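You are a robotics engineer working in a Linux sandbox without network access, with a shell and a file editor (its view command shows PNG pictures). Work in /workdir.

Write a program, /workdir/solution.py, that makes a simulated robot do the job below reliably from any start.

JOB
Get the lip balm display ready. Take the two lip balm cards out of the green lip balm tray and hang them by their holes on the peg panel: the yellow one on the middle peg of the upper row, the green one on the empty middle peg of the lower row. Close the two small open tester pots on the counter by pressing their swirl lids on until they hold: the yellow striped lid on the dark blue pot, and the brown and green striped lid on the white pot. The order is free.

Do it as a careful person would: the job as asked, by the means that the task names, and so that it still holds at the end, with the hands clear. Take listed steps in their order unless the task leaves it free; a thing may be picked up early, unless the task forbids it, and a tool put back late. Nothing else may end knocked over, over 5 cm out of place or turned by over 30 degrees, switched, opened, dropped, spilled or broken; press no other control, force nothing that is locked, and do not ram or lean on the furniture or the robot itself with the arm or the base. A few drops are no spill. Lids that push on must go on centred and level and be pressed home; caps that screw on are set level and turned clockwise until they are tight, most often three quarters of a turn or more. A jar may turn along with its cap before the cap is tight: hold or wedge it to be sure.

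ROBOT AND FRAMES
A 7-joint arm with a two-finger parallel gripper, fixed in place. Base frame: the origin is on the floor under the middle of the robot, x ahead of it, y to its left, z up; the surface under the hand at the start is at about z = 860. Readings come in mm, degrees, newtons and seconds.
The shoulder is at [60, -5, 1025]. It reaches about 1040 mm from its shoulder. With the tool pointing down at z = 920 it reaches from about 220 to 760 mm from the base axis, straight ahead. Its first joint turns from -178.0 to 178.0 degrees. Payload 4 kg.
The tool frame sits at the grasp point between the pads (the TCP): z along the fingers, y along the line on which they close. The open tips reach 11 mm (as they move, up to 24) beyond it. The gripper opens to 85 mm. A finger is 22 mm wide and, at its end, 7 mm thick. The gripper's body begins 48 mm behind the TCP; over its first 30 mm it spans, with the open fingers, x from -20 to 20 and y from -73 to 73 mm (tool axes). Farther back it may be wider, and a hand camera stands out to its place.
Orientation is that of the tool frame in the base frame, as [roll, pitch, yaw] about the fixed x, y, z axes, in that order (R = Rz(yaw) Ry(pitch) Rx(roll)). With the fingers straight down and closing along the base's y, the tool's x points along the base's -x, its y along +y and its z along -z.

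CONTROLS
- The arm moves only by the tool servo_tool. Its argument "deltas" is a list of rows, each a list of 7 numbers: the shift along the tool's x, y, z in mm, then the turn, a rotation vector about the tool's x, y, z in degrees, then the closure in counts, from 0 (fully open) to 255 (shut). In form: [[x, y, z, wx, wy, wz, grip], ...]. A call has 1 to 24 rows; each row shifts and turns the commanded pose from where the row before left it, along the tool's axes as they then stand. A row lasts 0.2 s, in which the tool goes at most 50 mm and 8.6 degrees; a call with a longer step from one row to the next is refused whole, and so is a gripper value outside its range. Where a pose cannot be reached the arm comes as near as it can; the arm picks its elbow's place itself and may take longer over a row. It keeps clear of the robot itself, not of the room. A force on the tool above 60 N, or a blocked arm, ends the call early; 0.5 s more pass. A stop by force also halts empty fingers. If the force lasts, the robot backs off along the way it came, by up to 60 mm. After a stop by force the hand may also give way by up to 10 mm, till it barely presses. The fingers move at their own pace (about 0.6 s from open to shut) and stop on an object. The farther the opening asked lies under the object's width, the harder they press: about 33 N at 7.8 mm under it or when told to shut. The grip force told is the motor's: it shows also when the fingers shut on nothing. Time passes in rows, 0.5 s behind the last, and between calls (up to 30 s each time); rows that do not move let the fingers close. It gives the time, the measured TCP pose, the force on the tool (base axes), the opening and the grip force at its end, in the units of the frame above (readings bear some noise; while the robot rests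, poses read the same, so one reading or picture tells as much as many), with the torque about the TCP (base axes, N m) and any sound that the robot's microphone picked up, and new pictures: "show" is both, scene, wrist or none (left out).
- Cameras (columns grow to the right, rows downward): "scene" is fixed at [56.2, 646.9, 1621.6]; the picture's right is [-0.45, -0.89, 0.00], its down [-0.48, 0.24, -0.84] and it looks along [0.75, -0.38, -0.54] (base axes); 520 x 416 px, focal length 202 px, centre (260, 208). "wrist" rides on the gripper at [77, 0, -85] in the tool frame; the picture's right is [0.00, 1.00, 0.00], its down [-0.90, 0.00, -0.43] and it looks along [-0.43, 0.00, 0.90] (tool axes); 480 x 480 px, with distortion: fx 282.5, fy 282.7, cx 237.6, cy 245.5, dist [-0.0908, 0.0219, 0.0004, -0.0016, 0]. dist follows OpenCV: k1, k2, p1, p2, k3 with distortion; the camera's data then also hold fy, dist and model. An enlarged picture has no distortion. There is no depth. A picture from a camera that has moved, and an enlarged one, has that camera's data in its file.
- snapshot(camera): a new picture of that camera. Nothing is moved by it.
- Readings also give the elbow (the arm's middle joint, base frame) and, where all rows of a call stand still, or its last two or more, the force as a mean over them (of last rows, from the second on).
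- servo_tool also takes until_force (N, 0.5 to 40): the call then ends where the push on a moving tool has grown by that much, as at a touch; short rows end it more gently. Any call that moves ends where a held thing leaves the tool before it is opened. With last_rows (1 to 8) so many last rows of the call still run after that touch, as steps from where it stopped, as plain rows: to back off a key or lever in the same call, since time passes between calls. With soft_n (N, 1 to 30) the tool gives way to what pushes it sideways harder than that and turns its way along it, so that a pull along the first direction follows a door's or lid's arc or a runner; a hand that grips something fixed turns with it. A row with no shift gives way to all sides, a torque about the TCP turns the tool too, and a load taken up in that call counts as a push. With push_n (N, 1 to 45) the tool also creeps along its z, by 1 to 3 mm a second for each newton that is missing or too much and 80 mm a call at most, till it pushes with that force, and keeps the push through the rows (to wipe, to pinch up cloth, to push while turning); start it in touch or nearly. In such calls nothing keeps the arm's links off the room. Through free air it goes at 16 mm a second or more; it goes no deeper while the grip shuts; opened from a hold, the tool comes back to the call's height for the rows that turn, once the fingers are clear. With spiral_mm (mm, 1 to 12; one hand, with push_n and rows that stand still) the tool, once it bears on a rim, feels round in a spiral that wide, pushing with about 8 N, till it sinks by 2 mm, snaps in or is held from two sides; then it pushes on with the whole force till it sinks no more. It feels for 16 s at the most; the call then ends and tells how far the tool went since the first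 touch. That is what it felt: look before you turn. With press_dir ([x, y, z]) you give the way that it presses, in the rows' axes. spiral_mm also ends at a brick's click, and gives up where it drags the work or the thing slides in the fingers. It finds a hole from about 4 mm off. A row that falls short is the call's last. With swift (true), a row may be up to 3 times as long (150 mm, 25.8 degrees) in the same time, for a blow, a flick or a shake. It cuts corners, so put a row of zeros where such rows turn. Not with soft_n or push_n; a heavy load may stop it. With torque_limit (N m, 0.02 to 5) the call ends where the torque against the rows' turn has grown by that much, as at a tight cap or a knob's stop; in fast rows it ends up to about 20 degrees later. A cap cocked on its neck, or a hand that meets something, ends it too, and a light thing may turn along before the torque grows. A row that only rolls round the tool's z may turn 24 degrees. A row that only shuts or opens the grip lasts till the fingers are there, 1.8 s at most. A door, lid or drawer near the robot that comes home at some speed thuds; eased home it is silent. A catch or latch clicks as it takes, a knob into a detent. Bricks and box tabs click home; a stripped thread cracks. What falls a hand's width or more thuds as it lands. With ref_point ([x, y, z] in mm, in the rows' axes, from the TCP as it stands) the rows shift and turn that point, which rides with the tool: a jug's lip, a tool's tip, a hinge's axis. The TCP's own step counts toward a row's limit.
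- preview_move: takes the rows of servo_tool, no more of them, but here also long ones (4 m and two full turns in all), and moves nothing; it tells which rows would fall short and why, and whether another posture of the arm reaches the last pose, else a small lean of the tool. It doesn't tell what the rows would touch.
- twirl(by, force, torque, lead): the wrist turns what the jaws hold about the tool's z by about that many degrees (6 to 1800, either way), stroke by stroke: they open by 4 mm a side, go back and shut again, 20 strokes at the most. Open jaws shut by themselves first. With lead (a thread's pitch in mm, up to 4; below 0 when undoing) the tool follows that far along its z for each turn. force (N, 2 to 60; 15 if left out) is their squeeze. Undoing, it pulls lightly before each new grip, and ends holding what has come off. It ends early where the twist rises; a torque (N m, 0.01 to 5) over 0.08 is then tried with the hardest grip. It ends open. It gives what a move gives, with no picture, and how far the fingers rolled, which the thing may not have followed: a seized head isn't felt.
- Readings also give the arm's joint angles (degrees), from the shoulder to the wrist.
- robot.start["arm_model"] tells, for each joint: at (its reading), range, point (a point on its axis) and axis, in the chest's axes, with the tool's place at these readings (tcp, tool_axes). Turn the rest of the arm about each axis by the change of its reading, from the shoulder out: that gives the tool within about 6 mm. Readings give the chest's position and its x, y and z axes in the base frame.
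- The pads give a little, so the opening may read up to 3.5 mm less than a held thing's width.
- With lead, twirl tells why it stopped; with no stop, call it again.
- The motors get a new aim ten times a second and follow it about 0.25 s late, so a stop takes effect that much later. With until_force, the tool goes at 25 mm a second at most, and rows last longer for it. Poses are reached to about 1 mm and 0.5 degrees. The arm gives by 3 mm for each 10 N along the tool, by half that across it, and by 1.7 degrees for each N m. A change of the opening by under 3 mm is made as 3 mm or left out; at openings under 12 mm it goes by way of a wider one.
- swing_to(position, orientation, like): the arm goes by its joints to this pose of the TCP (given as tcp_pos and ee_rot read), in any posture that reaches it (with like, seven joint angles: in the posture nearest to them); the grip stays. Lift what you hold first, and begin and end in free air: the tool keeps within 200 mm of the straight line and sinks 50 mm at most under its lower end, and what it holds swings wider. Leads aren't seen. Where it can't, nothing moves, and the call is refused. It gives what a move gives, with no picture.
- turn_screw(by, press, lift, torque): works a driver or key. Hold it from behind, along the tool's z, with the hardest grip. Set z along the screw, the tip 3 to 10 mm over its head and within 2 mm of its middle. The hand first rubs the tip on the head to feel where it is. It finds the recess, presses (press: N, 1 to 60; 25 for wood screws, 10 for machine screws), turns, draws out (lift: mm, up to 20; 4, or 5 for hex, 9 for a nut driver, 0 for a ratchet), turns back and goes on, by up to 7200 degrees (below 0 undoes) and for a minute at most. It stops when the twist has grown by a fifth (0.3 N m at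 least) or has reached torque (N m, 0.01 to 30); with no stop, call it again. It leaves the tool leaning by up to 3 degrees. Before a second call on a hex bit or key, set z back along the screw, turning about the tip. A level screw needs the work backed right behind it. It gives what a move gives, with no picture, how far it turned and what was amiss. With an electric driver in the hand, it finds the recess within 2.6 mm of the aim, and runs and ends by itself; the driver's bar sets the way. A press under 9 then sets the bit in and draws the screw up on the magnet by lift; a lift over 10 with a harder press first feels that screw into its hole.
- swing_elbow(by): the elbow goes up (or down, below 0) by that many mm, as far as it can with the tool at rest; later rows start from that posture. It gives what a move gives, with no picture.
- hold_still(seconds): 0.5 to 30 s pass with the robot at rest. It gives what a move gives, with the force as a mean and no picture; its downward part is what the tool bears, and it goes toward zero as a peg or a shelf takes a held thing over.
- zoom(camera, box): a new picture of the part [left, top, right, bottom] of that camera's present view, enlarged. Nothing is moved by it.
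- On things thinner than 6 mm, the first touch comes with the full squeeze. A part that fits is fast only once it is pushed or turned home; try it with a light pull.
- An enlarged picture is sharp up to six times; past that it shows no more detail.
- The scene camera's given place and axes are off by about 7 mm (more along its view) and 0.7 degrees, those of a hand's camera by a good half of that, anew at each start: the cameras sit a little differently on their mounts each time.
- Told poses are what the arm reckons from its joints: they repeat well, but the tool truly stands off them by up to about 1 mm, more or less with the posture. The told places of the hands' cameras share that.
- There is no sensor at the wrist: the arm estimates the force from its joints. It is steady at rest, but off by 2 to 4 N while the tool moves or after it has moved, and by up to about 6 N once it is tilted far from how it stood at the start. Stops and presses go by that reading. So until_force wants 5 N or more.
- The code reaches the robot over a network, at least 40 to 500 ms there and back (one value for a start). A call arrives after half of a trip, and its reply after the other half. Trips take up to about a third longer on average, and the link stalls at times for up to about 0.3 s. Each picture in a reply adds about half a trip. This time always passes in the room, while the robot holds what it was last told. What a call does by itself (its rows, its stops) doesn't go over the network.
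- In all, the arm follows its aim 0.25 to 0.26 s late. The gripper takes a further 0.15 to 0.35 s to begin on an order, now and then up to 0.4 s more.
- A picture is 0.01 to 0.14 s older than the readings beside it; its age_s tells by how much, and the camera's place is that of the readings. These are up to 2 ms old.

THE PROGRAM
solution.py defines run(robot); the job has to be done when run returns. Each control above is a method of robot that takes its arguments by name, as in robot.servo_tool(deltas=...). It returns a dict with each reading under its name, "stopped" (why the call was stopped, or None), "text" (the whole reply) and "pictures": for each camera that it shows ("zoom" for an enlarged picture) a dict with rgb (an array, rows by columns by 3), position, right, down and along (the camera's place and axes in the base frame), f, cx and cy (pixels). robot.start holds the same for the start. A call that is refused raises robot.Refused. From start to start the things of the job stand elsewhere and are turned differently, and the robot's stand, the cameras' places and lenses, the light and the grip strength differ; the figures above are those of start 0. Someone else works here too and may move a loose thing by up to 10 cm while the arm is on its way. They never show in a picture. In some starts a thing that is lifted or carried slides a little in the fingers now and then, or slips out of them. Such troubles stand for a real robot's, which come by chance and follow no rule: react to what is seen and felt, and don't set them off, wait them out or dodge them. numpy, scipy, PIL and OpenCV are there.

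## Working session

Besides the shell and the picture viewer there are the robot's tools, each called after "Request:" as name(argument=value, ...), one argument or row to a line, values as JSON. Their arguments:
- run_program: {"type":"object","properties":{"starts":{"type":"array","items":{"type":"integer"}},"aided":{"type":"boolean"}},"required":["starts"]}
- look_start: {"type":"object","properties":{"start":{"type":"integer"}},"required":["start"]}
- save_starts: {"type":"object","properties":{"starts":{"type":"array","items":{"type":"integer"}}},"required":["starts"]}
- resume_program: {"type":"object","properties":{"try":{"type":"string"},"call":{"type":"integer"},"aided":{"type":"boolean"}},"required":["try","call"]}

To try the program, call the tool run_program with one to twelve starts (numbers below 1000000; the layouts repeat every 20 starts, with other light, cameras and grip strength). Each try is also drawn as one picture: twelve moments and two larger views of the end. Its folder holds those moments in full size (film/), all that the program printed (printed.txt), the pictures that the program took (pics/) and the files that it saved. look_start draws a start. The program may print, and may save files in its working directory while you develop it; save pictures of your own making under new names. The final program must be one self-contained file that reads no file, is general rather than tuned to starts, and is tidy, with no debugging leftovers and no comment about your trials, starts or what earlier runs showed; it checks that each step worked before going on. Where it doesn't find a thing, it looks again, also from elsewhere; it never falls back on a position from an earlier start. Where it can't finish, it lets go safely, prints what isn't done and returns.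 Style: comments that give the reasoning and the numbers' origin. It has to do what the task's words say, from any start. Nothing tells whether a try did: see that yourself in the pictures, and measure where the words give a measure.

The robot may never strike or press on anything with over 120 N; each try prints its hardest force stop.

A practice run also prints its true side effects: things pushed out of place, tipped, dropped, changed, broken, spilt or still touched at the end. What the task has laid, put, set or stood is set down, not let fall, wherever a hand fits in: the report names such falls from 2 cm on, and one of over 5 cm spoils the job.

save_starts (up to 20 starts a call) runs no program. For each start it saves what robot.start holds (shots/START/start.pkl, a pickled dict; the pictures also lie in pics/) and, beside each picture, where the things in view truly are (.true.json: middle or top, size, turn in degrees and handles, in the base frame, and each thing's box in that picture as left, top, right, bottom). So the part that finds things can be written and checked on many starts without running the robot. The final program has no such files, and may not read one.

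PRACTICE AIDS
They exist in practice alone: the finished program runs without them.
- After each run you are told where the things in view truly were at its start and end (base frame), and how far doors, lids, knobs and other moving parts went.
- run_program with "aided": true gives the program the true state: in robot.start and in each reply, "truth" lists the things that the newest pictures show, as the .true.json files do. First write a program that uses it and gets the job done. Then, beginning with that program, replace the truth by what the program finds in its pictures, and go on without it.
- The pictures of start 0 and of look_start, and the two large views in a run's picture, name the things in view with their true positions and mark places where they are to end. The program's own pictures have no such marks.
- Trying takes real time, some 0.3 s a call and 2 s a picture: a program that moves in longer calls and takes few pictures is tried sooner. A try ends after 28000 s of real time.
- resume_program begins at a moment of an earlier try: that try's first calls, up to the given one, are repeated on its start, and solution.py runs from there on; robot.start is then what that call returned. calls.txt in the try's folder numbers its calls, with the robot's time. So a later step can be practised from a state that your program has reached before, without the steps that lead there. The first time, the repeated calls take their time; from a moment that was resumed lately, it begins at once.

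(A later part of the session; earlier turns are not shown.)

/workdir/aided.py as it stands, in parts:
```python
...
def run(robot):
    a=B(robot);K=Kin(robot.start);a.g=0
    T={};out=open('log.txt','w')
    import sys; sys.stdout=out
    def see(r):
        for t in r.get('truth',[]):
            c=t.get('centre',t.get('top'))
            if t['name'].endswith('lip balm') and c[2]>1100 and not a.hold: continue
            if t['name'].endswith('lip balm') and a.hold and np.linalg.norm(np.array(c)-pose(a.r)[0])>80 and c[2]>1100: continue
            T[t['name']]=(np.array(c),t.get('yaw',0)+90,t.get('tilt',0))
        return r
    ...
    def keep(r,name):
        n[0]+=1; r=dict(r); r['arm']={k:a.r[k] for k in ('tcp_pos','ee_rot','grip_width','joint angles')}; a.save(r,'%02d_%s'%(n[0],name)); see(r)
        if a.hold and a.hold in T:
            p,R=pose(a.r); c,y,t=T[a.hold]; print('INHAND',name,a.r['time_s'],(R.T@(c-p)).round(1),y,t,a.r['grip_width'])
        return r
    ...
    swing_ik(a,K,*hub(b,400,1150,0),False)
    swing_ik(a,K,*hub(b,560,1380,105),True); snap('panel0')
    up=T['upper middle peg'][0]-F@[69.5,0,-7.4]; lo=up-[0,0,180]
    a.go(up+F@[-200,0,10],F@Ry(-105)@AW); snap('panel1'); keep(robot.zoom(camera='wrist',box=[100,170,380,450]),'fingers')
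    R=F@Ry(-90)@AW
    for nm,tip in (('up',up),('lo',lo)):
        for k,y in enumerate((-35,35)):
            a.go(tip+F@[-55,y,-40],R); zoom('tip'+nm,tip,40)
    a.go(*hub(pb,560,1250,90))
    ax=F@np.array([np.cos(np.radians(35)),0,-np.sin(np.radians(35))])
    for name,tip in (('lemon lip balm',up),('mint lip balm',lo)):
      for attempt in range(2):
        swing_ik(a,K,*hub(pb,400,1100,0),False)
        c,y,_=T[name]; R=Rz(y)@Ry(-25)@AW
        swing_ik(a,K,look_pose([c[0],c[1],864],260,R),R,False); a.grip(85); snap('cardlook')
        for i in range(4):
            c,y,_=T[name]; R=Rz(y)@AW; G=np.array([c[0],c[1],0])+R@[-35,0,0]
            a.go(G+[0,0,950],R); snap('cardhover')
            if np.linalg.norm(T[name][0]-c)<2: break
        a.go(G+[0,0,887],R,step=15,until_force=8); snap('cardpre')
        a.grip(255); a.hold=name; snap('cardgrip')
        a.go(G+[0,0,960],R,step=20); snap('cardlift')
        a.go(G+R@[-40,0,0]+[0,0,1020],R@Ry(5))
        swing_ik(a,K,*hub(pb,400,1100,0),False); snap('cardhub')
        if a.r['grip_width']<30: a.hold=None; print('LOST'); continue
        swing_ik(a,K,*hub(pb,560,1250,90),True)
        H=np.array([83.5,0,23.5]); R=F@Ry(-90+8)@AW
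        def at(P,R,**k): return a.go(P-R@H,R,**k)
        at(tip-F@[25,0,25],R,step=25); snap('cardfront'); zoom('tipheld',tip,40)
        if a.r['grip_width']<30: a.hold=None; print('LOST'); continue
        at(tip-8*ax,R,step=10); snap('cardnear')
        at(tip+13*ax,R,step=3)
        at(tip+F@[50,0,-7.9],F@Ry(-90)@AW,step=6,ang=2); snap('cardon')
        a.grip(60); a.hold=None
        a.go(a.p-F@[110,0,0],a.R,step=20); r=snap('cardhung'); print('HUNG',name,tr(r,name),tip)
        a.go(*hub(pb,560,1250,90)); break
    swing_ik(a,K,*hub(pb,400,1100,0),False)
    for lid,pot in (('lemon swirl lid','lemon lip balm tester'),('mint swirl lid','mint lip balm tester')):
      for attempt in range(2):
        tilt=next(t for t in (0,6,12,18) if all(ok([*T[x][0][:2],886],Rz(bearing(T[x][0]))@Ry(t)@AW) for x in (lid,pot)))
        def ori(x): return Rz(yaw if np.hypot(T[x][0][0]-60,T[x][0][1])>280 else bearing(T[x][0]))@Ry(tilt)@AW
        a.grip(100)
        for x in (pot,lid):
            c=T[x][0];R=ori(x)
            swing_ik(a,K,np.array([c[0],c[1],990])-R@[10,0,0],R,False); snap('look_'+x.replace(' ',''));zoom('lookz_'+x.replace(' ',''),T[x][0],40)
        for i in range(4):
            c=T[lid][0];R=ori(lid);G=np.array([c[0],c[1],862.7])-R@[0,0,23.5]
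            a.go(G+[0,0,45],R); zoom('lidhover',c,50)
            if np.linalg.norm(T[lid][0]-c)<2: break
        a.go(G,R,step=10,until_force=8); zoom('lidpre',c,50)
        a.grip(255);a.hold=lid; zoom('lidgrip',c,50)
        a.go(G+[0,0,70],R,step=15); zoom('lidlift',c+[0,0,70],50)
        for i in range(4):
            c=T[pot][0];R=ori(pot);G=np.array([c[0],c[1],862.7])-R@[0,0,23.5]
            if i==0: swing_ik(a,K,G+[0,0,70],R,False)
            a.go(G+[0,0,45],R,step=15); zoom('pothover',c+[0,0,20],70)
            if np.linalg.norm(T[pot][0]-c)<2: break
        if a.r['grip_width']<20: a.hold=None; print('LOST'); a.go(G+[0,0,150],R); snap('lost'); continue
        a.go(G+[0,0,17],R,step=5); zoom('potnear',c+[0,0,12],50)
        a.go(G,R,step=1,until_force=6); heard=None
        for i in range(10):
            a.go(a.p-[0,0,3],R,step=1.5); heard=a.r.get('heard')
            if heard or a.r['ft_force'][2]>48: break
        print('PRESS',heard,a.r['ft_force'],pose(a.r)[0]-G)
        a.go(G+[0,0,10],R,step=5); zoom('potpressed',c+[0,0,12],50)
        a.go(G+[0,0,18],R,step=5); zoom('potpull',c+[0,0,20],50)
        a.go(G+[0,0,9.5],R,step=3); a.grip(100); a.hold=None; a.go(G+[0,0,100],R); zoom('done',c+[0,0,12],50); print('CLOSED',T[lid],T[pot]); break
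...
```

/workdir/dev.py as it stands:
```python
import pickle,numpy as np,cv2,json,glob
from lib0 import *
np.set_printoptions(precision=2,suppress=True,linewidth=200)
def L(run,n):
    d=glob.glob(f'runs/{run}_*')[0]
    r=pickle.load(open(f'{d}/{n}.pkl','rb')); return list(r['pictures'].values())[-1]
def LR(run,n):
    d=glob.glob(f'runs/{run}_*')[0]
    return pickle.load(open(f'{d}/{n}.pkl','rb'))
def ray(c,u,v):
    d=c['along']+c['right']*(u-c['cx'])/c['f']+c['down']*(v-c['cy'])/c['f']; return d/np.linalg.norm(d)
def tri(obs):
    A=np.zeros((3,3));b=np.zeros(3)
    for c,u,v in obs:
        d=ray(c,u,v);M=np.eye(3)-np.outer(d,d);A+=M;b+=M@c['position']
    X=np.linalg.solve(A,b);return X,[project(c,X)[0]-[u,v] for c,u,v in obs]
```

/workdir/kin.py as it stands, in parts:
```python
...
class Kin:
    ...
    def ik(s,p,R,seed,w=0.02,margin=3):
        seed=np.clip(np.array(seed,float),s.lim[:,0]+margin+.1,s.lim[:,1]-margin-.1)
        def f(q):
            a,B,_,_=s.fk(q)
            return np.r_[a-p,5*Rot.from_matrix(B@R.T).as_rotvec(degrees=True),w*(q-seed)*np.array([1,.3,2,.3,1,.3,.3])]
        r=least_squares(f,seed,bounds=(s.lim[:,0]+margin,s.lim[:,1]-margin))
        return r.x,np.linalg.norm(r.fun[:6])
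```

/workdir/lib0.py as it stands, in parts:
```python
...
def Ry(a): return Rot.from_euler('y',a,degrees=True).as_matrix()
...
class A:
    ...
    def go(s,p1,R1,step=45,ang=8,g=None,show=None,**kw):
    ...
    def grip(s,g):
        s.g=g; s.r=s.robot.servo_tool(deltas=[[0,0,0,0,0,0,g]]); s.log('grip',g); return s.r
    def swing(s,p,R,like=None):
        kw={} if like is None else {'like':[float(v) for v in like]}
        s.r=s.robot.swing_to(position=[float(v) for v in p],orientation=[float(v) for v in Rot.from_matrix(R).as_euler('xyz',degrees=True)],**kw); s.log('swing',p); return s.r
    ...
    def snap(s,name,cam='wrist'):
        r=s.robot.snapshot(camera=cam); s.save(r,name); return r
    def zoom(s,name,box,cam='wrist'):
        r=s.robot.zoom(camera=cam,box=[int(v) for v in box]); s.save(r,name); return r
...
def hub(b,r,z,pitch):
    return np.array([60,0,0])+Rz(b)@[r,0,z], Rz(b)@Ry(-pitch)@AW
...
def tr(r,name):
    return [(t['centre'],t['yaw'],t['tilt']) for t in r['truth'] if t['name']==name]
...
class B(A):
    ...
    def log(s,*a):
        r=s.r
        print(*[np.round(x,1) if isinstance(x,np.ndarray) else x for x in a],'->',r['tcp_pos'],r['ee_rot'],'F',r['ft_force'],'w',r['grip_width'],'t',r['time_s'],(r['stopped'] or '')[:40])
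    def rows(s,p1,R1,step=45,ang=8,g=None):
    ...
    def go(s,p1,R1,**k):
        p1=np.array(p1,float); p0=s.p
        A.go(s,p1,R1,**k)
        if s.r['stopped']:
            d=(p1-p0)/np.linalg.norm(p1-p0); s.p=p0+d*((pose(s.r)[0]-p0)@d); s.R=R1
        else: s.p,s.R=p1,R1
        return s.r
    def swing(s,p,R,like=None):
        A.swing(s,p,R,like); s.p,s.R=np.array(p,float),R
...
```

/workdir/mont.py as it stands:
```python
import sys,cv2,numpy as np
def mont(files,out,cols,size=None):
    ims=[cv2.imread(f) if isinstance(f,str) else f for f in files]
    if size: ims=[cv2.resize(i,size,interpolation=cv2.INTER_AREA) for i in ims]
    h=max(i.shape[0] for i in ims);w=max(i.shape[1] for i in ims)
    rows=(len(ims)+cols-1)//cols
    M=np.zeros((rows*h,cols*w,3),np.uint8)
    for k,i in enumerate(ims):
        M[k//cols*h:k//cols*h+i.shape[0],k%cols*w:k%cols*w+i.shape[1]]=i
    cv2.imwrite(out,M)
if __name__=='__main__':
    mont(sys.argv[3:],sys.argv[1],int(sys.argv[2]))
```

View /workdir/v/a.png

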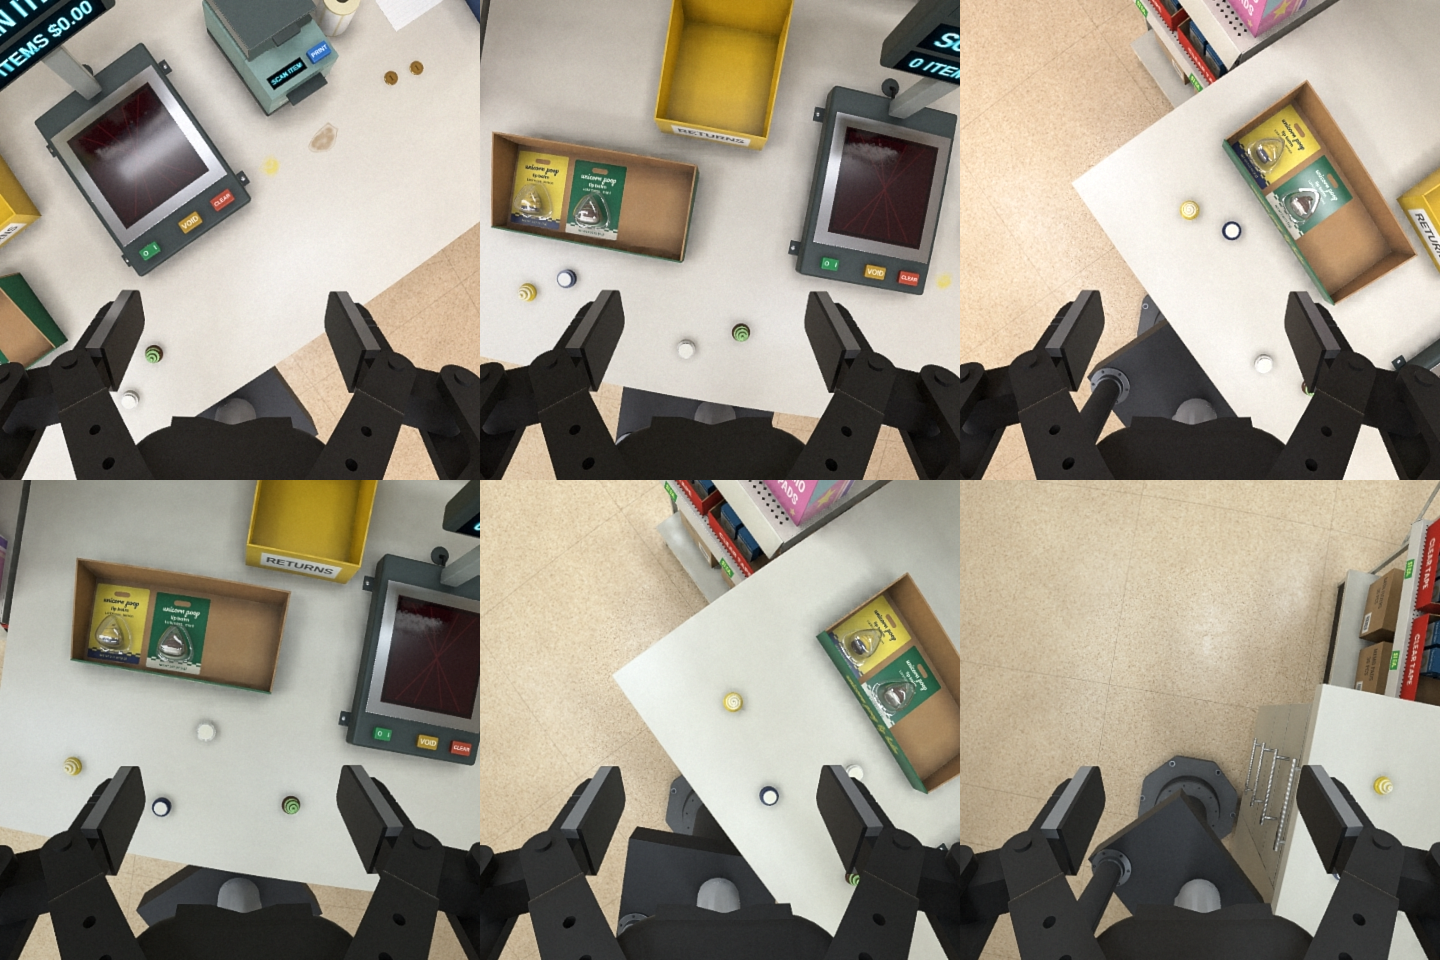

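```bash
cd /workdir; cat kin.py lib0.py > solution.py; cat >> solution.py <<'E'
def run(robot):
    a=B(robot);K=Kin(robot.start);b=33
    def sw(r,z,pit,bb=b):
        p,R=hub(bb,r,z,pit)
        q,e=K.ik(p,R,[bb,10,0,110,0,-45 if pit>60 else 70,0])
        try:
            a.r=robot.swing_to(position=list(map(float,p)),orientation=list(map(float,Rot.from_matrix(R).as_euler('xyz',degrees=True))),like=list(map(float,q))); a.p,a.R=p,R
            print('ok',bb,r,z,pit,q.round(0),a.r['joint angles'],a.r['time_s'])
        except robot.Refused as x: print('no',bb,r,z,pit,q.round(0),x)
    sw(560,1380,105);sw(560,1380,95);sw(560,1300,90);sw(560,1250,90);sw(560,1380,105);sw(400,1150,0);sw(560,1250,90);sw(400,1150,0)
    sw(560,1200,45);sw(560,1250,75);sw(400,1100,0,-35);sw(560,1250,90,-35);sw(400,1100,0,-35)
    for pit,r,z in ((30,470,1130),(50,520,1170),(60,530,1190),(70,540,1210),(90,560,1250)):
        a.go(*hub(-35,r,z,pit));print(a.r['joint angles'])
E
```

```text
(no output)
```

Request:
resume_program(
  try="runs/010_start0",
  call=7,
)

```text
start 0: the program ran to its end; ended at 81 s after 18 calls; force stops 0; side effects: none; picture: runs/011_start0/film.png
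truly, at the start (base frame, mm): lemon lip balm middle [490.0, 385.0, 880.0], turned -89.0 degrees; upper middle peg top [868.0, 160.0, 1360.0], turned -90.0 degrees; mint lip balm middle [490.0, 283.0, 880.0], turned -89.0 degrees; lower middle peg top [845.0, 160.0, 1180.0], turned -90.0 degrees; lemon lip balm tester middle [348.0, 312.0, 866.0], turned -24.0 degrees; mint lip balm tester middle [265.0, 88.0, 866.0], turned -31.0 degrees; price checker switch middle [456.0, -112.0, 899.0], turned to 12.0 degrees (shut -12.0, open 12.0); void key middle [456.0, -190.0, 898.0], slid to -0.0 (shut 0.0, open 3.0); clear key middle [456.0, -250.0, 898.0], slid to -0.0 (shut 0.0, open 3.0); mint swirl lid middle [310.0, 0.0, 873.0], turned -90.0 degrees; returns bin middle [720.0, 108.0, 902.0], turned -90.0 degrees; mint lip balm middle [864.0, -60.0, 1307.0], turned -90.0 degrees; label printer lid middle [648.0, -450.0, 950.0], turned to -0.0 degrees (shut 0.0, open 110.0); lip balm tray middle [490.0, 278.0, 890.0], turned -90.0 degrees
truly, at the end (base frame, mm): lemon lip balm middle [490.0, 385.0, 880.0], turned -89.0 degrees; upper middle peg top [868.0, 160.0, 1360.0], turned -90.0 degrees; mint lip balm middle [490.0, 283.0, 880.0], turned -89.0 degrees; lower middle peg top [845.0, 160.0, 1180.0], turned -90.0 degrees; lemon lip balm tester middle [348.0, 312.0, 866.0], turned -24.0 degrees; mint lip balm tester middle [265.0, 88.0, 866.0], turned -31.0 degrees; label printer lid middle [648.0, -450.0, 950.0], turned to -0.0 degrees (shut 0.0, open 110.0); print key middle [549.0, -485.0, 933.0], slid to -0.0 (shut 0.0, open 3.0); label printer middle [610.0, -450.0, 895.0], turned -90.0 degrees; mint lip balm middle [864.0, -60.0, 1307.0], turned -90.0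 degrees
truly, parts that move: price checker switch turns from -12 (shut) to 12 (open) degrees: 12 at the start, 12 to 12 on the way, 12 at the end; void key slides from 0 (shut) to 3 (open) mm: -0 at the start, -0 to -0 on the way, -0 at the end; clear key slides from 0 (shut) to 3 (open) mm: -0 at the start, -0 to -0 on the way, -0 at the end; label printer lid turns from 0 (shut) to 110 (open) degrees: -0 at the start, -0 to -0 on the way, -0 at the end; top stock chest drawer slides from 0 (shut) to 615 (open) mm: 0 at the start, 0 to 0 on the way, 0 at the end; print key slides from 0 (shut) to 3 (open) mm: -0 at the start, -0 to -0 on the way, -0 at the end
no 33 560 1380 105 [ 33.  -2.   0. 120.   0. -43.  -0.] it found no way there; nothing moved
ok 33 560 1380 95 [ 33.  -7.   0. 113.   1. -22.  -1.] [34.8, -6.9, 1.8, 113.3, 0.0, -21.2, 0.3] 23.2
ok 33 560 1300 90 [ 33.  -4.   0. 121.   1. -27.  -1.] [34.2, -3.8, 1.3, 121.6, 0.0, -27.9, 0.2] 24.3
ok 33 560 1250 90 [ 33.   1.   0. 128.   0. -39.  -0.] [33.9, 0.7, 1.1, 128.1, 0.2, -38.9, -0.1] 25.6
ok 33 560 1380 105 [ 33.  -2.   0. 120.   0. -43.  -0.] [33.2, -2.5, 0.5, 120.0, 0.3, -42.6, -0.2] 26.8
ok 33 400 1150 0 [33. 12.  0. 74. -0. 94.  0.] [30.0, 11.8, -3.5, 74.1, 0.6, 94.0, -0.6] 34.4
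ok 33 560 1250 90 [ 33.   1.   0. 128.   0. -39.  -0.] [33.1, 0.5, 0.3, 128.0, 0.1, -38.5, 0.0] 41.8
ok 33 400 1150 0 [33. 12.  0. 74. -0. 94.  0.] [32.7, 11.7, 0.1, 74.1, -0.2, 94.0, 0.4] 49.2
ok 33 560 1200 45 [33.  4.  0. 91. -0. 40.  0.] [31.9, 3.8, -1.0, 90.8, 0.0, 40.3, 0.1] 52.8
ok 33 560 1250 75 [ 33.  -4.   0. 116.   2.  -6.  -2.] [31.0, -4.3, -1.4, 115.5, 7.1, -6.3, -6.7] 55.9
ok -35 400 1100 0 [-35.  12.   0.  83.  -0.  85.   0.] [-34.0, 11.9, 1.5, 83.1, -0.3, 85.0, 0.3] 61.2
ok -35 560 1250 90 [-35.   1.   0. 128.   0. -39.  -0.] [-31.9, 0.5, 3.3, 127.8, 0.1, -38.1, -0.3] 68.2
ok -35 400 1100 0 [-35.  12.   0.  83.  -0.  85.   0.] [-34.0, 11.8, 1.3, 83.2, 0.0, 85.0, 0.2] 75.2
go [ 445.  -269.6 1130. ] -> [445.0, -269.4, 1130.0] [-179.9, -29.9, -35.0] F [0.3, 1.0, 1.4] w 85.1 t 76.6 
[-34.2, 0.7, 1.2, 98.0, -0.4, 51.5, 0.6]
go [ 486.  -298.3 1170. ] -> [486.2, -297.6, 1169.9] [179.8, -50.0, -34.8] F [-2.2, 1.4, -1.0] w 85.1 t 77.8 
[-34.1, -3.1, 1.0, 107.1, 0.0, 25.9, 0.2]
go [ 494.2 -304.  1190. ] -> [494.4, -303.4, 1190.9] [180.0, -59.9, -35.0] F [-2.1, 3.5, 0.0] w 85.1 t 78.7 
[-34.2, -5.0, 0.9, 113.2, -0.4, 11.9, 0.6]
go [ 502.3 -309.7 1210. ] -> [502.3, -309.8, 1210.6] [-179.3, -70.0, -35.8] F [-1.2, 0.4, -0.7] w 85.1 t 79.7 
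[-33.3, -5.3, 1.7, 119.2, -1.3, -4.0, 1.2]
go [ 518.7 -321.2 1250. ] -> [518.3, -321.1, 1250.8] [-18.5, -90.0, 163.2] F [-2.5, 1.7, -2.6] w 85.1 t 80.9 
[-33.4, 0.5, 1.8, 128.0, -0.1, -38.6, 0.0]
```

```bash
cd /workdir; cat kin.py lib0.py aided.py > solution.py
```

```text
(no output)
```

Request:
run_program(
  starts=[13],
  aided=true,
)

```text
start 13: the program crashed; ended at 24 s after 9 calls; force stops 0; side effects: none; picture: runs/012_start13/film.png
truly, at the start (base frame, mm): lemon lip balm middle [578.0, 287.0, 880.0], turned -89.0 degrees; upper middle peg top [868.0, 110.0, 1360.0], turned -90.0 degrees; mint lip balm middle [578.0, 185.0, 880.0], turned -89.0 degrees; lower middle peg top [845.0, 110.0, 1180.0], turned -90.0 degrees; lemon lip balm tester middle [200.0, 211.0, 866.0], turned -123.0 degrees; mint lip balm tester middle [216.0, 9.0, 866.0], turned 40.0 degrees; price checker switch middle [456.0, -162.0, 899.0], turned to 12.0 degrees (shut -12.0, open 12.0); void key middle [456.0, -240.0, 898.0], slid to -0.0 (shut 0.0, open 3.0); clear key middle [456.0, -300.0, 898.0], slid to -0.0 (shut 0.0, open 3.0); mint swirl lid middle [310.0, -50.0, 873.0], turned -90.0 degrees; lip balm tray middle [578.0, 180.0, 890.0], turned -90.0 degrees; mint lip balm middle [864.0, -110.0, 1307.0], turned -90.0 degrees; returns bin middle [808.0, 10.0, 902.0], turned -90.0 degrees
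truly, at the end (base frame, mm): lemon lip balm middle [578.0, 287.0, 880.0], turned -89.0 degrees; upper middle peg top [868.0, 110.0, 1360.0], turned -90.0 degrees; mint lip balm middle [578.0, 185.0, 880.0], turned -89.0 degrees; lower middle peg top [845.0, 110.0, 1180.0], turned -90.0 degrees; lemon lip balm tester middle [200.0, 211.0, 866.0], turned -123.0 degrees; mint lip balm tester middle [216.0, 9.0, 866.0], turned 40.0 degrees; lemon lip balm middle [864.0, 330.0, 1127.0], turned -90.0 degrees; lemon lip balm middle [864.0, 330.0, 1307.0], turned -90.0 degrees; lip balm tray middle [578.0, 180.0, 890.0], turned -90.0 degrees; lemon lip balm middle [910.0, 110.0, 1307.0], turned -90.0 degrees; lemon lip balm middle [910.0, 330.0, 1127.0], turned -90.0 degrees; lemon lip balm middle [910.0, 330.0, 1307.0], turned -90.0 degrees; sealed pencil tin middle [627.0, 571.0, 1185.0], turned -96.0 degrees; mint lip balm middle [864.0, -110.0, 1307.0], turned -90.0 degrees; returns bin middle [808.0, 10.0, 902.0], turned -90.0 degrees; mint lip balm middle [910.0, -110.0, 1307.0], turned -90.0 degrees
truly, parts that move: price checker switch turns from -12 (shut) to 12 (open) degrees: 12 at the start, 12 to 12 on the way, 12 at the end; void key slides from 0 (shut) to 3 (open) mm: -0 at the start, -0 to -0 on the way, -0 at the end; clear key slides from 0 (shut) to 3 (open) mm: -0 at the start, -0 to -0 on the way, -0 at the end
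Traceback (most recent call last):
  File "solution.py", line 172, in run
    swing_ik(a,K,*hub(b,560,1380,105),True); snap('panel0')
    ~~~~~~~~^^^^^^^^^^^^^^^^^^^^^^^^^^^^^^^
  File "solution.py", line 137, in swing_ik
    return a.swing(p,R,q)
           ~~~~~~~^^^^^^^
  File "solution.py", line 124, in swing
    A.swing(s,p,R,like); s.p,s.R=np.array(p,float),R
    ~~~~~~~^^^^^^^^^^^^
  File "solution.py", line 62, in swing
    s.r=s.robot.swing_to(position=[float(v) for v in p],orientation=[float(v) for v in Rot.from_matrix(R).as_euler('xyz',degrees=True)],**kw); s.log('swing',p); return s.r
        ~~~~~~~~~~~~~~~~^^^^^^^^^^^^^^^^^^^^^^^^^^^^^^^^^^^^^^^^^^^^^^^^^^^^^^^^^^^^^^^^^^^^^^^^^^^^^^^^^^^^^^^^^^^^^^^^^^^^^^^^^^^^^^^^^^^^^
Refused: it found no way there; nothing moved
```

```bash
cd /workdir; grep -E "INHAND|LOST|HUNG|PRESS|CLOSED|stopped|reach" runs/012_start13/log.txt | cut -c1-170
```

```text
(no output)
```

```bash
cd /workdir; cat >> lib0.py <<'E'
def swing_ik(a,K,p,R,fwd):
    b=np.degrees(np.arctan2(p[1],p[0]-60))
    q0=np.array(a.r['joint angles'])
    if fwd or (q0[5]<0):
        a.go(p,R,step=25,ang=6); print('POSTURE',a.r['joint angles']); return
    q,e=K.ik(np.array(p,float),R,[b,10,0,110,0,-45 if fwd else 70,0]); print('ik',q.round(1),round(e,2))
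    try: a.swing(p,R,q)
    except a.robot.Refused as x: print('REFUSED',x); a.go(p,R)
    print('posture',a.r['joint angles'])
E
python3 - <<'E'
s=open('/workdir/aided.py').read()
s=s.replace("a.go(*hub(pb,560,1250,90)); break","swing_ik(a,K,*hub(pb,560,1250,90),True); break").replace("    a.go(*hub(pb,560,1250,90))\n","    swing_ik(a,K,*hub(pb,560,1250,90),True)\n").replace("open('log.txt','w')","open('log.txt','w',buffering=1)")
open('/workdir/aided.py','w').write(s)
E
cat kin.py lib0.py aided.py > solution.py
```

```text
(no output)
```

Request:
run_program(
  starts=[13],
  aided=true,
)

```text
start 13: the program ran to its end; ended at 250 s after 156 calls; force stops 0; side effects: balm broken; balm broken; picture: runs/013_start13/film.png
truly, at the start (base frame, mm): lemon lip balm middle [578.0, 287.0, 880.0], turned -89.0 degrees; upper middle peg top [868.0, 110.0, 1360.0], turned -90.0 degrees; mint lip balm middle [578.0, 185.0, 880.0], turned -89.0 degrees; lower middle peg top [845.0, 110.0, 1180.0], turned -90.0 degrees; lemon lip balm tester middle [200.0, 211.0, 866.0], turned -123.0 degrees; mint lip balm tester middle [216.0, 9.0, 866.0], turned 40.0 degrees; price checker switch middle [456.0, -162.0, 899.0], turned to 12.0 degrees (shut -12.0, open 12.0); void key middle [456.0, -240.0, 898.0], slid to -0.0 (shut 0.0, open 3.0); clear key middle [456.0, -300.0, 898.0], slid to -0.0 (shut 0.0, open 3.0); mint swirl lid middle [310.0, -50.0, 873.0], turned -90.0 degrees; lip balm tray middle [578.0, 180.0, 890.0], turned -90.0 degrees; mint lip balm middle [864.0, -110.0, 1307.0], turned -90.0 degrees; returns bin middle [808.0, 10.0, 902.0], turned -90.0 degrees
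truly, at the end (base frame, mm): lemon lip balm middle [839.0, 110.0, 1307.0], turned -90.0 degrees; upper middle peg top [868.0, 110.0, 1360.0], turned -90.0 degrees; mint lip balm middle [840.0, 110.0, 1127.0], turned -90.0 degrees; lower middle peg top [845.0, 110.0, 1180.0], turned -90.0 degrees; lemon lip balm tester middle [199.0, 211.0, 866.0], turned -123.0 degrees; mint lip balm tester middle [216.0, 9.0, 866.0], turned 40.0 degrees; mint swirl lid middle [216.0, 9.0, 883.0], turned -76.0 degrees; lemon swirl lid middle [199.0, 211.0, 883.0], turned -34.0 degrees; lip balm tray middle [578.0, 176.0, 890.0], turned -90.0 degrees
truly, parts that move: price checker switch turns from -12 (shut) to 12 (open) degrees: 12 at the start, 12 to 12 on the way, 12 at the end; void key slides from 0 (shut) to 3 (open) mm: -0 at the start, -0 to -0 on the way, -0 at the end; clear key slides from 0 (shut) to 3 (open) mm: -0 at the start, -0 to -0 on the way, -0 at the end; second stock chest drawer slides from 0 (shut) to 615 (open) mm: 0 at the start, 0 to 0 on the way, 0 at the end
```

```bash
cd /workdir; grep -E "INHAND|LOST|HUNG|PRESS|CLOSED|stopped|reach|POSTURE|REFUSED" runs/013_start13/log.txt | cut -c1-170
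```

```text
POSTURE [22.0, -2.8, 2.5, 119.9, 0.3, -41.8, -0.1]
POSTURE [8.7, 0.5, 1.3, 128.1, 0.3, -38.7, -0.2]
POSTURE [13.2, 11.9, 7.4, 83.2, -1.6, 85.2, 2.1]
INHAND cardgrip 58.0 [34.7 -0.   7.8] 1.0 0 42.1
INHAND cardlift 60.2 [34.8  0.1  7.5] 1.0 0 42.1
INHAND cardhub 65.1 [35.5 -0.9  8.4] 7.0 0 42.1
POSTURE [9.9, 0.7, 2.5, 128.1, 0.9, -38.9, -0.7]
INHAND cardfront 71.7 [34.9  0.1  7.1] 0.0 82 42.1
INHAND tipheld 71.7 [34.9  0.1  7.1] 0.0 82 42.1
INHAND cardnear 74.6 [35.  -0.1  8. ] 0.0 82 42.1
INHAND cardon 80.2 [34.5  0.2  7.9] 0.0 90 42.1
HUNG lemon lip balm [([839.0, 110.0, 1307.0], -90.0, 100), ([910.0, 110.0, 1307.0], -90.0, 101), ([864.0, 330.0, 1307.0], -90.0, 101), ([910.0, 330.0, 1307.0], -90.0, 101
POSTURE [10.0, 0.6, 2.4, 127.9, -0.1, -38.6, 0.1]
POSTURE [9.7, 11.9, 2.7, 82.9, -0.5, 85.2, 0.9]
INHAND cardgrip 104.1 [ 42.  -57.5   7.2] -2.0 0 0.0
go [543.  184.4 960. ] -> [543.5, 184.5, 919.7] [180.0, -0.3, 1.0] F [-0.2, -0.5, 0.0] w 0.0 t 105.8 stopped in row 2: the held thing left th
INHAND cardlift 105.8 [ 41.3 -57.8  39.9] -2.0 0 0.0
INHAND cardhub 110.3 [ 151.1 -170.8  220.7] -2.0 0 0.0
LOST
INHAND cardgrip 126.0 [34.2  0.1  7.8] -2.0 0 40.7
INHAND cardlift 128.2 [34.1  0.1  8.2] -2.0 0 39.1
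INHAND cardhub 132.8 [34.2  0.3  8. ] 8.0 0 39.1
POSTURE [12.4, 0.5, 5.0, 128.0, 0.5, -38.5, -0.7]
INHAND cardfront 140.8 [34.1 -0.1  8. ] 0.0 82 39.1
INHAND tipheld 140.8 [34.1 -0.1  8. ] 0.0 82 39.1
INHAND cardnear 144.3 [34.4  0.3  7.9] 0.0 82 39.1
INHAND cardon 149.9 [33.7  0.   7.6] 0.0 91 39.1
HUNG mint lip balm [([840.0, 110.0, 1127.0], -90.0, 100), ([864.0, -110.0, 1307.0], -90.0, 101), ([910.0, -110.0, 1307.0], -90.0, 101)] [ 798.5  110.  1187.4]
POSTURE [12.8, 0.4, 5.3, 128.0, 0.0, -38.2, 0.0]
POSTURE [4.2, 11.9, -4.3, 83.1, 0.9, 84.8, -0.9]
INHAND lidgrip 179.2 [ 0.   0.3 12.1] 0.0 0 32.4
INHAND lidlift 181.6 [ 0.1  0.2 13.2] 0.0 0 32.4
INHAND pothover 187.4 [ 0.4  0.1 12.2] 56.0 0 32.4
INHAND potnear 190.1 [-0.5 -0.  12.4] 56.0 0 32.4
go [200.  211.  886.2] -> [200.2, 211.3, 896.5] [179.9, 0.0, 56.2] F [-0.9, 0.0, 1.7] w 32.4 t 193.6 stopped in row 10: the force on the tool
PRESS snap [-2.1, -2.4, 21.8] [0.7 0.9 9.2]
INHAND potpressed 198.7 [ 0.1  0.1 12.3] 56.0 0 32.4
INHAND potpull 200.6 [-0.4 -0.5 12.8] 56.0 0 32.4
CLOSED (array([199., 211., 883.]), 56.0, 0) (array([199., 211., 866.]), -33.0, 0)
INHAND lidgrip 222.3 [-2.7 -0.1 12.9] -1.0 1 32.9
INHAND lidlift 224.8 [-2.5  0.  13.2] -1.0 1 32.9
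INHAND pothover 232.4 [-2.5  0.  12.9] 14.0 1 32.4
INHAND potnear 235.1 [-2.5  0.7 12.7] 14.0 1 32.4
go [220.9   9.3 885.7] -> [220.8, 9.3, 896.5] [180.0, 11.8, 3.3] F [-0.6, -0.6, 1.2] w 32.4 t 238.2 stopped in row 8: the force on the tool 
PRESS snap [-3.1, -1.1, 18.6] [0.62218619 0.31858766 9.51353138]
INHAND potpressed 242.0 [-2.3  0.8 13.2] 14.0 1 32.4
INHAND potpull 243.9 [-2.7  0.4 14.1] 14.0 1 32.4
CLOSED (array([216.,   9., 883.]), 14.0, 0) (array([216.,   9., 866.]), 130.0, 0)
```

```bash
cd /workdir; python3 - <<'E'
from dev import *
from mont import mont
import glob
fs=sorted(glob.glob('runs/013_start13/*.pkl'));print([f.split('/')[-1][:-4] for f in fs])
ims=[]
for f in fs:
    n=f.split('/')[-1][:-4]
    if n[3:] in('panel0','panel1','fingers') or n[:2] in ('07','09','20','22','23','24','28','29','30'):
        r=pickle.load(open(f,'rb'));im=list(r['pictures'].values())[-1]['rgb'][...,::-1].copy();cv2.putText(im,n,(5,20),0,.7,(0,0,255),2);ims.append(im)
mont(ims,'v/a.png',4,(400,400))
E
grep -n "^grip" runs/013_start13/log.txt | cut -c1-150
```

```text
['01_survey', '02_survey', '03_survey', '04_panel0', '05_panel1', '06_fingers', '07_tipup', '08_tipup', '09_tiplo', '10_tiplo', '11_cardlook', '12_cardhover', '13_cardpre', '14_cardgrip', '15_cardlift', '16_cardhub', '17_cardfront', '18_tipheld', '19_cardnear', '20_cardon', '21_cardhung', '22_cardlook', '23_cardhover', '24_cardpre', '25_cardgrip', '26_cardlift', '27_cardhub', '28_cardlook', '29_cardhover', '30_cardpre', '31_cardgrip', '32_cardlift', '33_cardhub', '34_cardfront', '35_tipheld', '36_cardnear', '37_cardon', '38_cardhung', '39_look_lemonlipbalmtester', '40_lookz_lemonlipbalmtester', '41_look_lemonswirllid', '42_lookz_lemonswirllid', '43_lidhover', '44_lidpre', '45_lidgrip', '46_lidlift', '47_pothover',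 '48_potnear', '49_potpressed', '50_potpull', '51_done', '52_look_mintlipbalmtester', '53_lookz_mintlipbalmtester', '54_look_mintswirllid', '55_lookz_mintswirllid', '56_lidhover', '57_lidpre', '58_lidgrip', '59_lidlift', '60_pothover', '61_potnear', '62_potpressed', '63_potpull', '64_done']
28:grip 85 -> [547.2, 286.8, 1014.3] [-180.0, -24.7, 0.9] F [-1.5, -0.4, 2.0] w 57.3 t 49.0 
31:grip 255 -> [543.3, 286.3, 887.6] [180.0, -0.3, 1.1] F [-0.9, -0.6, 3.1] w 42.1 t 58.0 
50:grip 60 -> [825.6, 109.9, 1276.0] [-165.3, -89.8, -14.6] F [-1.8, 0.3, 0.4] w 65.5 t 82.2 
60:grip 85 -> [547.2, 184.5, 1013.7] [-179.8, -25.0, 0.8] F [-2.0, 1.0, 1.2] w 56.4 t 95.5 
63:grip 255 -> [543.0, 184.8, 887.1] [180.0, -0.2, 1.0] F [0.1, -0.2, 0.5] w 0.0 t 104.1 
79:grip 85 -> [553.1, 244.1, 1014.6] [-179.9, -25.0, -2.0] F [-0.1, 1.3, 1.3] w 56.4 t 117.1 
82:grip 255 -> [549.8, 244.2, 887.7] [179.9, -0.2, -1.9] F [-1.4, 1.3, 3.5] w 40.7 t 126.0 
101:grip 60 -> [825.2, 109.8, 1095.3] [159.1, -89.9, 21.1] F [-2.9, 0.5, 1.0] w 65.5 t 152.2 
108:grip 100 -> [456.6, 54.3, 1099.5] [-180.0, -0.1, 7.7] F [-1.2, 0.6, 1.7] w 51.5 t 162.7 
117:grip 255 -> [310.0, 330.3, 886.1] [-179.9, 0.1, -0.2] F [0.1, 0.0, 1.7] w 32.4 t 179.2 
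138:grip 100 -> [199.9, 211.0, 895.3] [179.9, 0.0, 56.2] F [-0.5, -1.0, 1.1] w 52.0 t 204.2 
141:grip 100 -> [199.7, 211.1, 986.6] [179.9, 0.0, 56.2] F [-0.3, 0.6, -0.1] w 52.0 t 207.5 
151:grip 255 -> [315.2, -51.1, 886.1] [-180.0, 12.0, -11.3] F [-1.1, -0.6, 2.3] w 32.9 t 222.3 
171:grip 100 -> [220.9, 9.4, 894.2] [179.9, 11.9, 3.2] F [-0.8, -0.2, 1.0] w 52.0 t 247.3 
```

View /workdir/v/a.png

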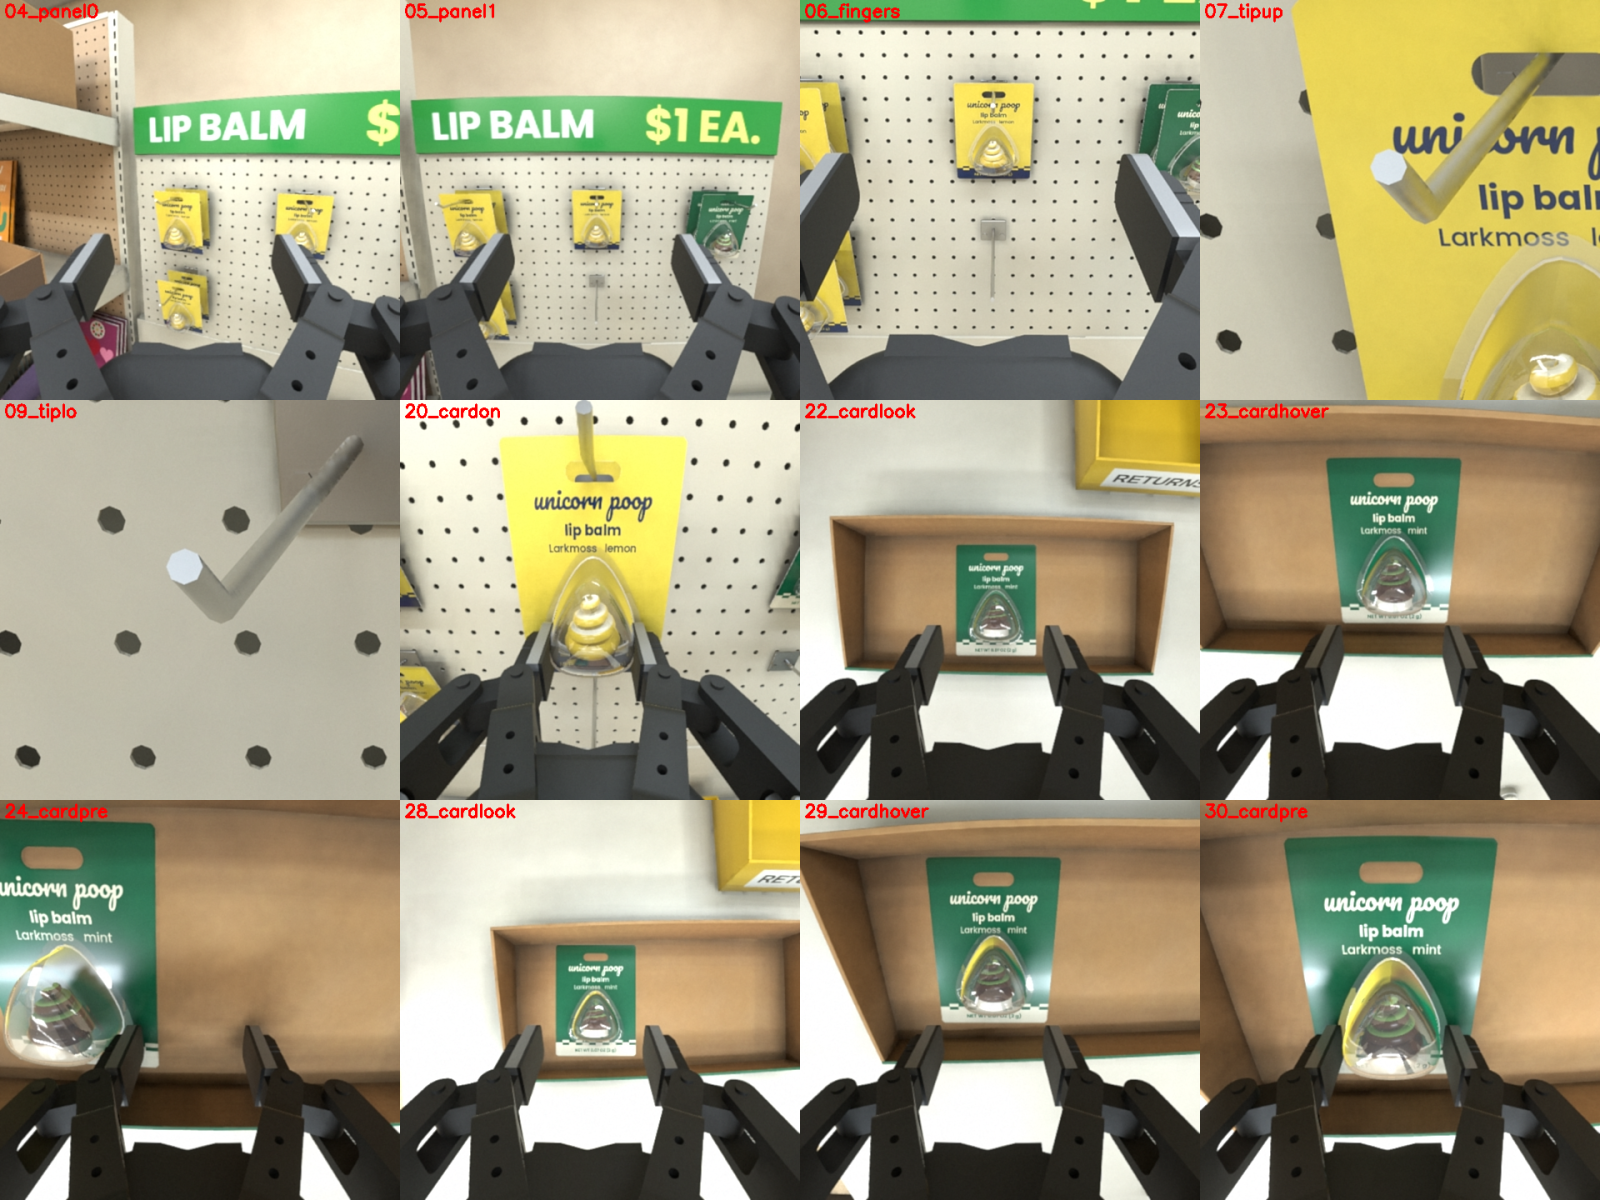

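```bash
cd /workdir; grep -E " 5[5-8]\.[0-9] s" runs/013_start13/calls.txt; cat kin.py lib0.py > solution.py; cat >> solution.py <<'E'
def run(robot):
    a=B(robot)
    def g(n):
        r=robot.servo_tool(deltas=[[0,0,0,0,0,0,n]]); a.r=r;a.g=n; print(n,round(85*(1-n/255),1),r['grip_width'],r['gripper_force'],r['time_s'],end=' | ')
    for n in (97,107,117,127): g(n)
    print()
    for m in (104,108,111,114,117,120,123):
        g(85);g(m);print()
    g(85);g(117)
    a.go(a.p+[0,0,60],a.R,step=20,show='wrist');print(a.r['gripper_force'],tr(a.r,'lemon lip balm'))
    a.go(a.p+[-50,0,60],a.R@Ry(40),step=20,show='wrist');print(a.r['gripper_force'],tr(a.r,'lemon lip balm'))
E
```

```text
28 55.4 s servo_tool
29 55.8 s snapshot
30 58.0 s servo_tool
31 58.4 s snapshot
```

Request:
resume_program(
  try="runs/013_start13",
  call=29,
  aided=true,
)

```text
start 13: the program ran to its end; ended at 90 s after 22 calls; force stops 0; side effects: balm is still touched; picture: runs/014_start13/film.png
truly, at the start (base frame, mm): lemon lip balm middle [578.0, 287.0, 880.0], turned -89.0 degrees; upper middle peg top [868.0, 110.0, 1360.0], turned -90.0 degrees; mint lip balm middle [578.0, 185.0, 880.0], turned -89.0 degrees; lower middle peg top [845.0, 110.0, 1180.0], turned -90.0 degrees; lemon lip balm tester middle [200.0, 211.0, 866.0], turned -123.0 degrees; mint lip balm tester middle [216.0, 9.0, 866.0], turned 40.0 degrees; price checker switch middle [456.0, -162.0, 899.0], turned to 12.0 degrees (shut -12.0, open 12.0); void key middle [456.0, -240.0, 898.0], slid to -0.0 (shut 0.0, open 3.0); clear key middle [456.0, -300.0, 898.0], slid to -0.0 (shut 0.0, open 3.0); mint swirl lid middle [310.0, -50.0, 873.0], turned -90.0 degrees; lip balm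 tray middle [578.0, 180.0, 890.0], turned -90.0 degrees; mint lip balm middle [864.0, -110.0, 1307.0], turned -90.0 degrees; returns bin middle [808.0, 10.0, 902.0], turned -90.0 degrees
truly, at the end (base frame, mm): lemon lip balm middle [525.0, 287.0, 1023.0], turned -89.0 degrees; upper middle peg top [868.0, 110.0, 1360.0], turned -90.0 degrees; mint lip balm middle [578.0, 185.0, 880.0], turned -89.0 degrees; lower middle peg top [845.0, 110.0, 1180.0], turned -90.0 degrees; lemon lip balm tester middle [200.0, 211.0, 866.0], turned -123.0 degrees; mint lip balm tester middle [216.0, 9.0, 866.0], turned 40.0 degrees; lip balm tray middle [578.0, 180.0, 890.0], turned -90.0 degrees; lemon swirl lid middle [310.0, 330.0, 873.0], turned -90.0 degrees; memo pad middle [610.0, 575.0, 926.0], turned -90.0 degrees; memo pad middle [623.0, 571.0, 926.0], turned -90.0 degrees; memo pad middle [636.0, 575.0, 926.0], turned -90.0 degrees; memo pad box middle [623.0, 588.0, 916.0], turned -90.0 degrees; sealed pencil tin middle [627.0, 571.0, 1185.0], turned -96.0 degrees; lemon lip balm middle [864.0, 330.0, 1127.0], turned -90.0 degrees; second stock chest drawer middle [494.0, 240.0, 608.0], slid to 0.0 (shut 0.0, open 615.0); sealed pencil tin middle [637.0, 658.0, 1184.0], turned -97.0 degrees
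truly, parts that move: price checker switch turns from -12 (shut) to 12 (open) degrees: 12 at the start, 12 to 12 on the way, 12 at the end; void key slides from 0 (shut) to 3 (open) mm: -0 at the start, -0 to -0 on the way, -0 at the end; clear key slides from 0 (shut) to 3 (open) mm: -0 at the start, -0 to -0 on the way, -0 at the end; second stock chest drawer slides from 0 (shut) to 615 (open) mm: 0 at the start, 0 to 0 on the way, 0 at the end
97 52.7 53.1 0.0 57.3 | 107 49.3 49.2 0.0 59.0 | 117 46.0 47.1 2.8 60.5 | 127 42.7 46.5 17.4 62.0 | 
85 56.7 57.3 0.2 63.5 | 104 50.3 49.9 0.0 65.0 | 
85 56.7 57.3 0.1 66.5 | 108 49.0 49.2 0.0 68.0 | 
85 56.7 57.3 0.0 69.5 | 111 48.0 48.1 0.0 71.0 | 
85 56.7 57.3 0.1 72.6 | 114 47.0 47.1 0.2 74.1 | 
85 56.7 57.3 0.0 75.5 | 117 46.0 47.1 2.2 77.0 | 
85 56.7 56.8 0.0 78.3 | 120 45.0 46.7 5.3 79.8 | 
85 56.7 57.3 0.0 81.3 | 123 44.0 46.7 6.8 82.8 | 
85 56.7 57.3 0.1 84.1 | 117 46.0 47.1 2.8 85.6 | go [542.9 285.9 946.7] -> [543.5, 286.8, 946.9] [180.0, 0.0, 1.0] F [0.8, -0.2, 0.7] w 47.1 t 87.2 
2.5 [([578.0, 287.0, 939.0], -89.0, 0), ([864.0, 330.0, 1127.0], -90.0, 101)]
go [ 492.9  285.9 1006.7] -> [493.4, 285.5, 1006.9] [180.0, -39.8, 1.1] F [-1.3, 1.4, -0.2] w 47.1 t 89.5 
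3.3 [([525.0, 286.0, 1023.0], -89.0, 40), ([864.0, 330.0, 1127.0], -90.0, 101)]
```

```bash
cd /workdir; python3 - <<'E'
s=open('/workdir/aided.py').read()
s=s.replace("""            if np.linalg.norm(T[name][0]-c)<2: break
        a.go(G+[0,0,887],R,step=15,until_force=8); snap('cardpre')
        a.grip(255);""","""            if np.linalg.norm(T[name][0]-c)>2: print('MOVED',name,c,T[name]); continue
            a.go(G+[0,0,887],R,step=15,until_force=8); snap('cardpre')
            if np.linalg.norm(T[name][0]-c)<2: break
            print('MOVED',name,c,T[name]); a.go(G+[0,0,950],R); snap('cardhover')
        a.grip(124);""")
s=s.replace("""            if np.linalg.norm(T[lid][0]-c)<2: break
        a.go(G,R,step=10,until_force=8); zoom('lidpre',c,50)
""","""            if np.linalg.norm(T[lid][0]-c)>2: print('MOVED',lid,c,T[lid]); continue
            a.go(G,R,step=10,until_force=8); zoom('lidpre',c,50);snap('x')
            if np.linalg.norm(T[lid][0]-c)<2: break
            print('MOVED',lid,c,T[lid]); a.go(G+[0,0,100],R); snap('x')
""")
s=s.replace("""            if np.linalg.norm(T[pot][0]-c)<2: break
""","""            if np.linalg.norm(T[pot][0]-c)<2: break
            print('MOVED',pot,c,T[pot])
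""")
s=s.replace("y,t,a.r['grip_width'])","y,t,a.r['grip_width'],a.r['gripper_force'])")
s=s.replace("if a.r['grip_width']<30: a.hold=None; print('LOST'); continue","if a.r['gripper_force']<1.5: a.hold=None; print('LOST',T[name]); swing_ik(a,K,*hub(pb,560,1250,90),True) if a.r['joint angles'][5]<0 else 0; swing_ik(a,K,*hub(pb,400,1100,0),False);swing_ik(a,K,*hub(b,385,1220,22),False); snap('lost'); print('LOST',T[name]); continue")
s=s.replace("        a.go(G+[0,0,70],R,step=15); zoom('lidlift'","        a.go(G+[0,0,70],R,step=15);print('SAID',a.r['stopped'],a.r.get('heard')); zoom('lidlift'")
open('/workdir/aided.py','w').write(s)
s=open('/workdir/lib0.py').read()
s=s.replace("(r['stopped'] or '')[:40])","(r['stopped'] or '')[:90],('HEARD '+r['heard']) if 'heard' in r else '')")
open('/workdir/lib0.py','w').write(s)
E
cat kin.py lib0.py aided.py > solution.py
```

```text
(no output)
```

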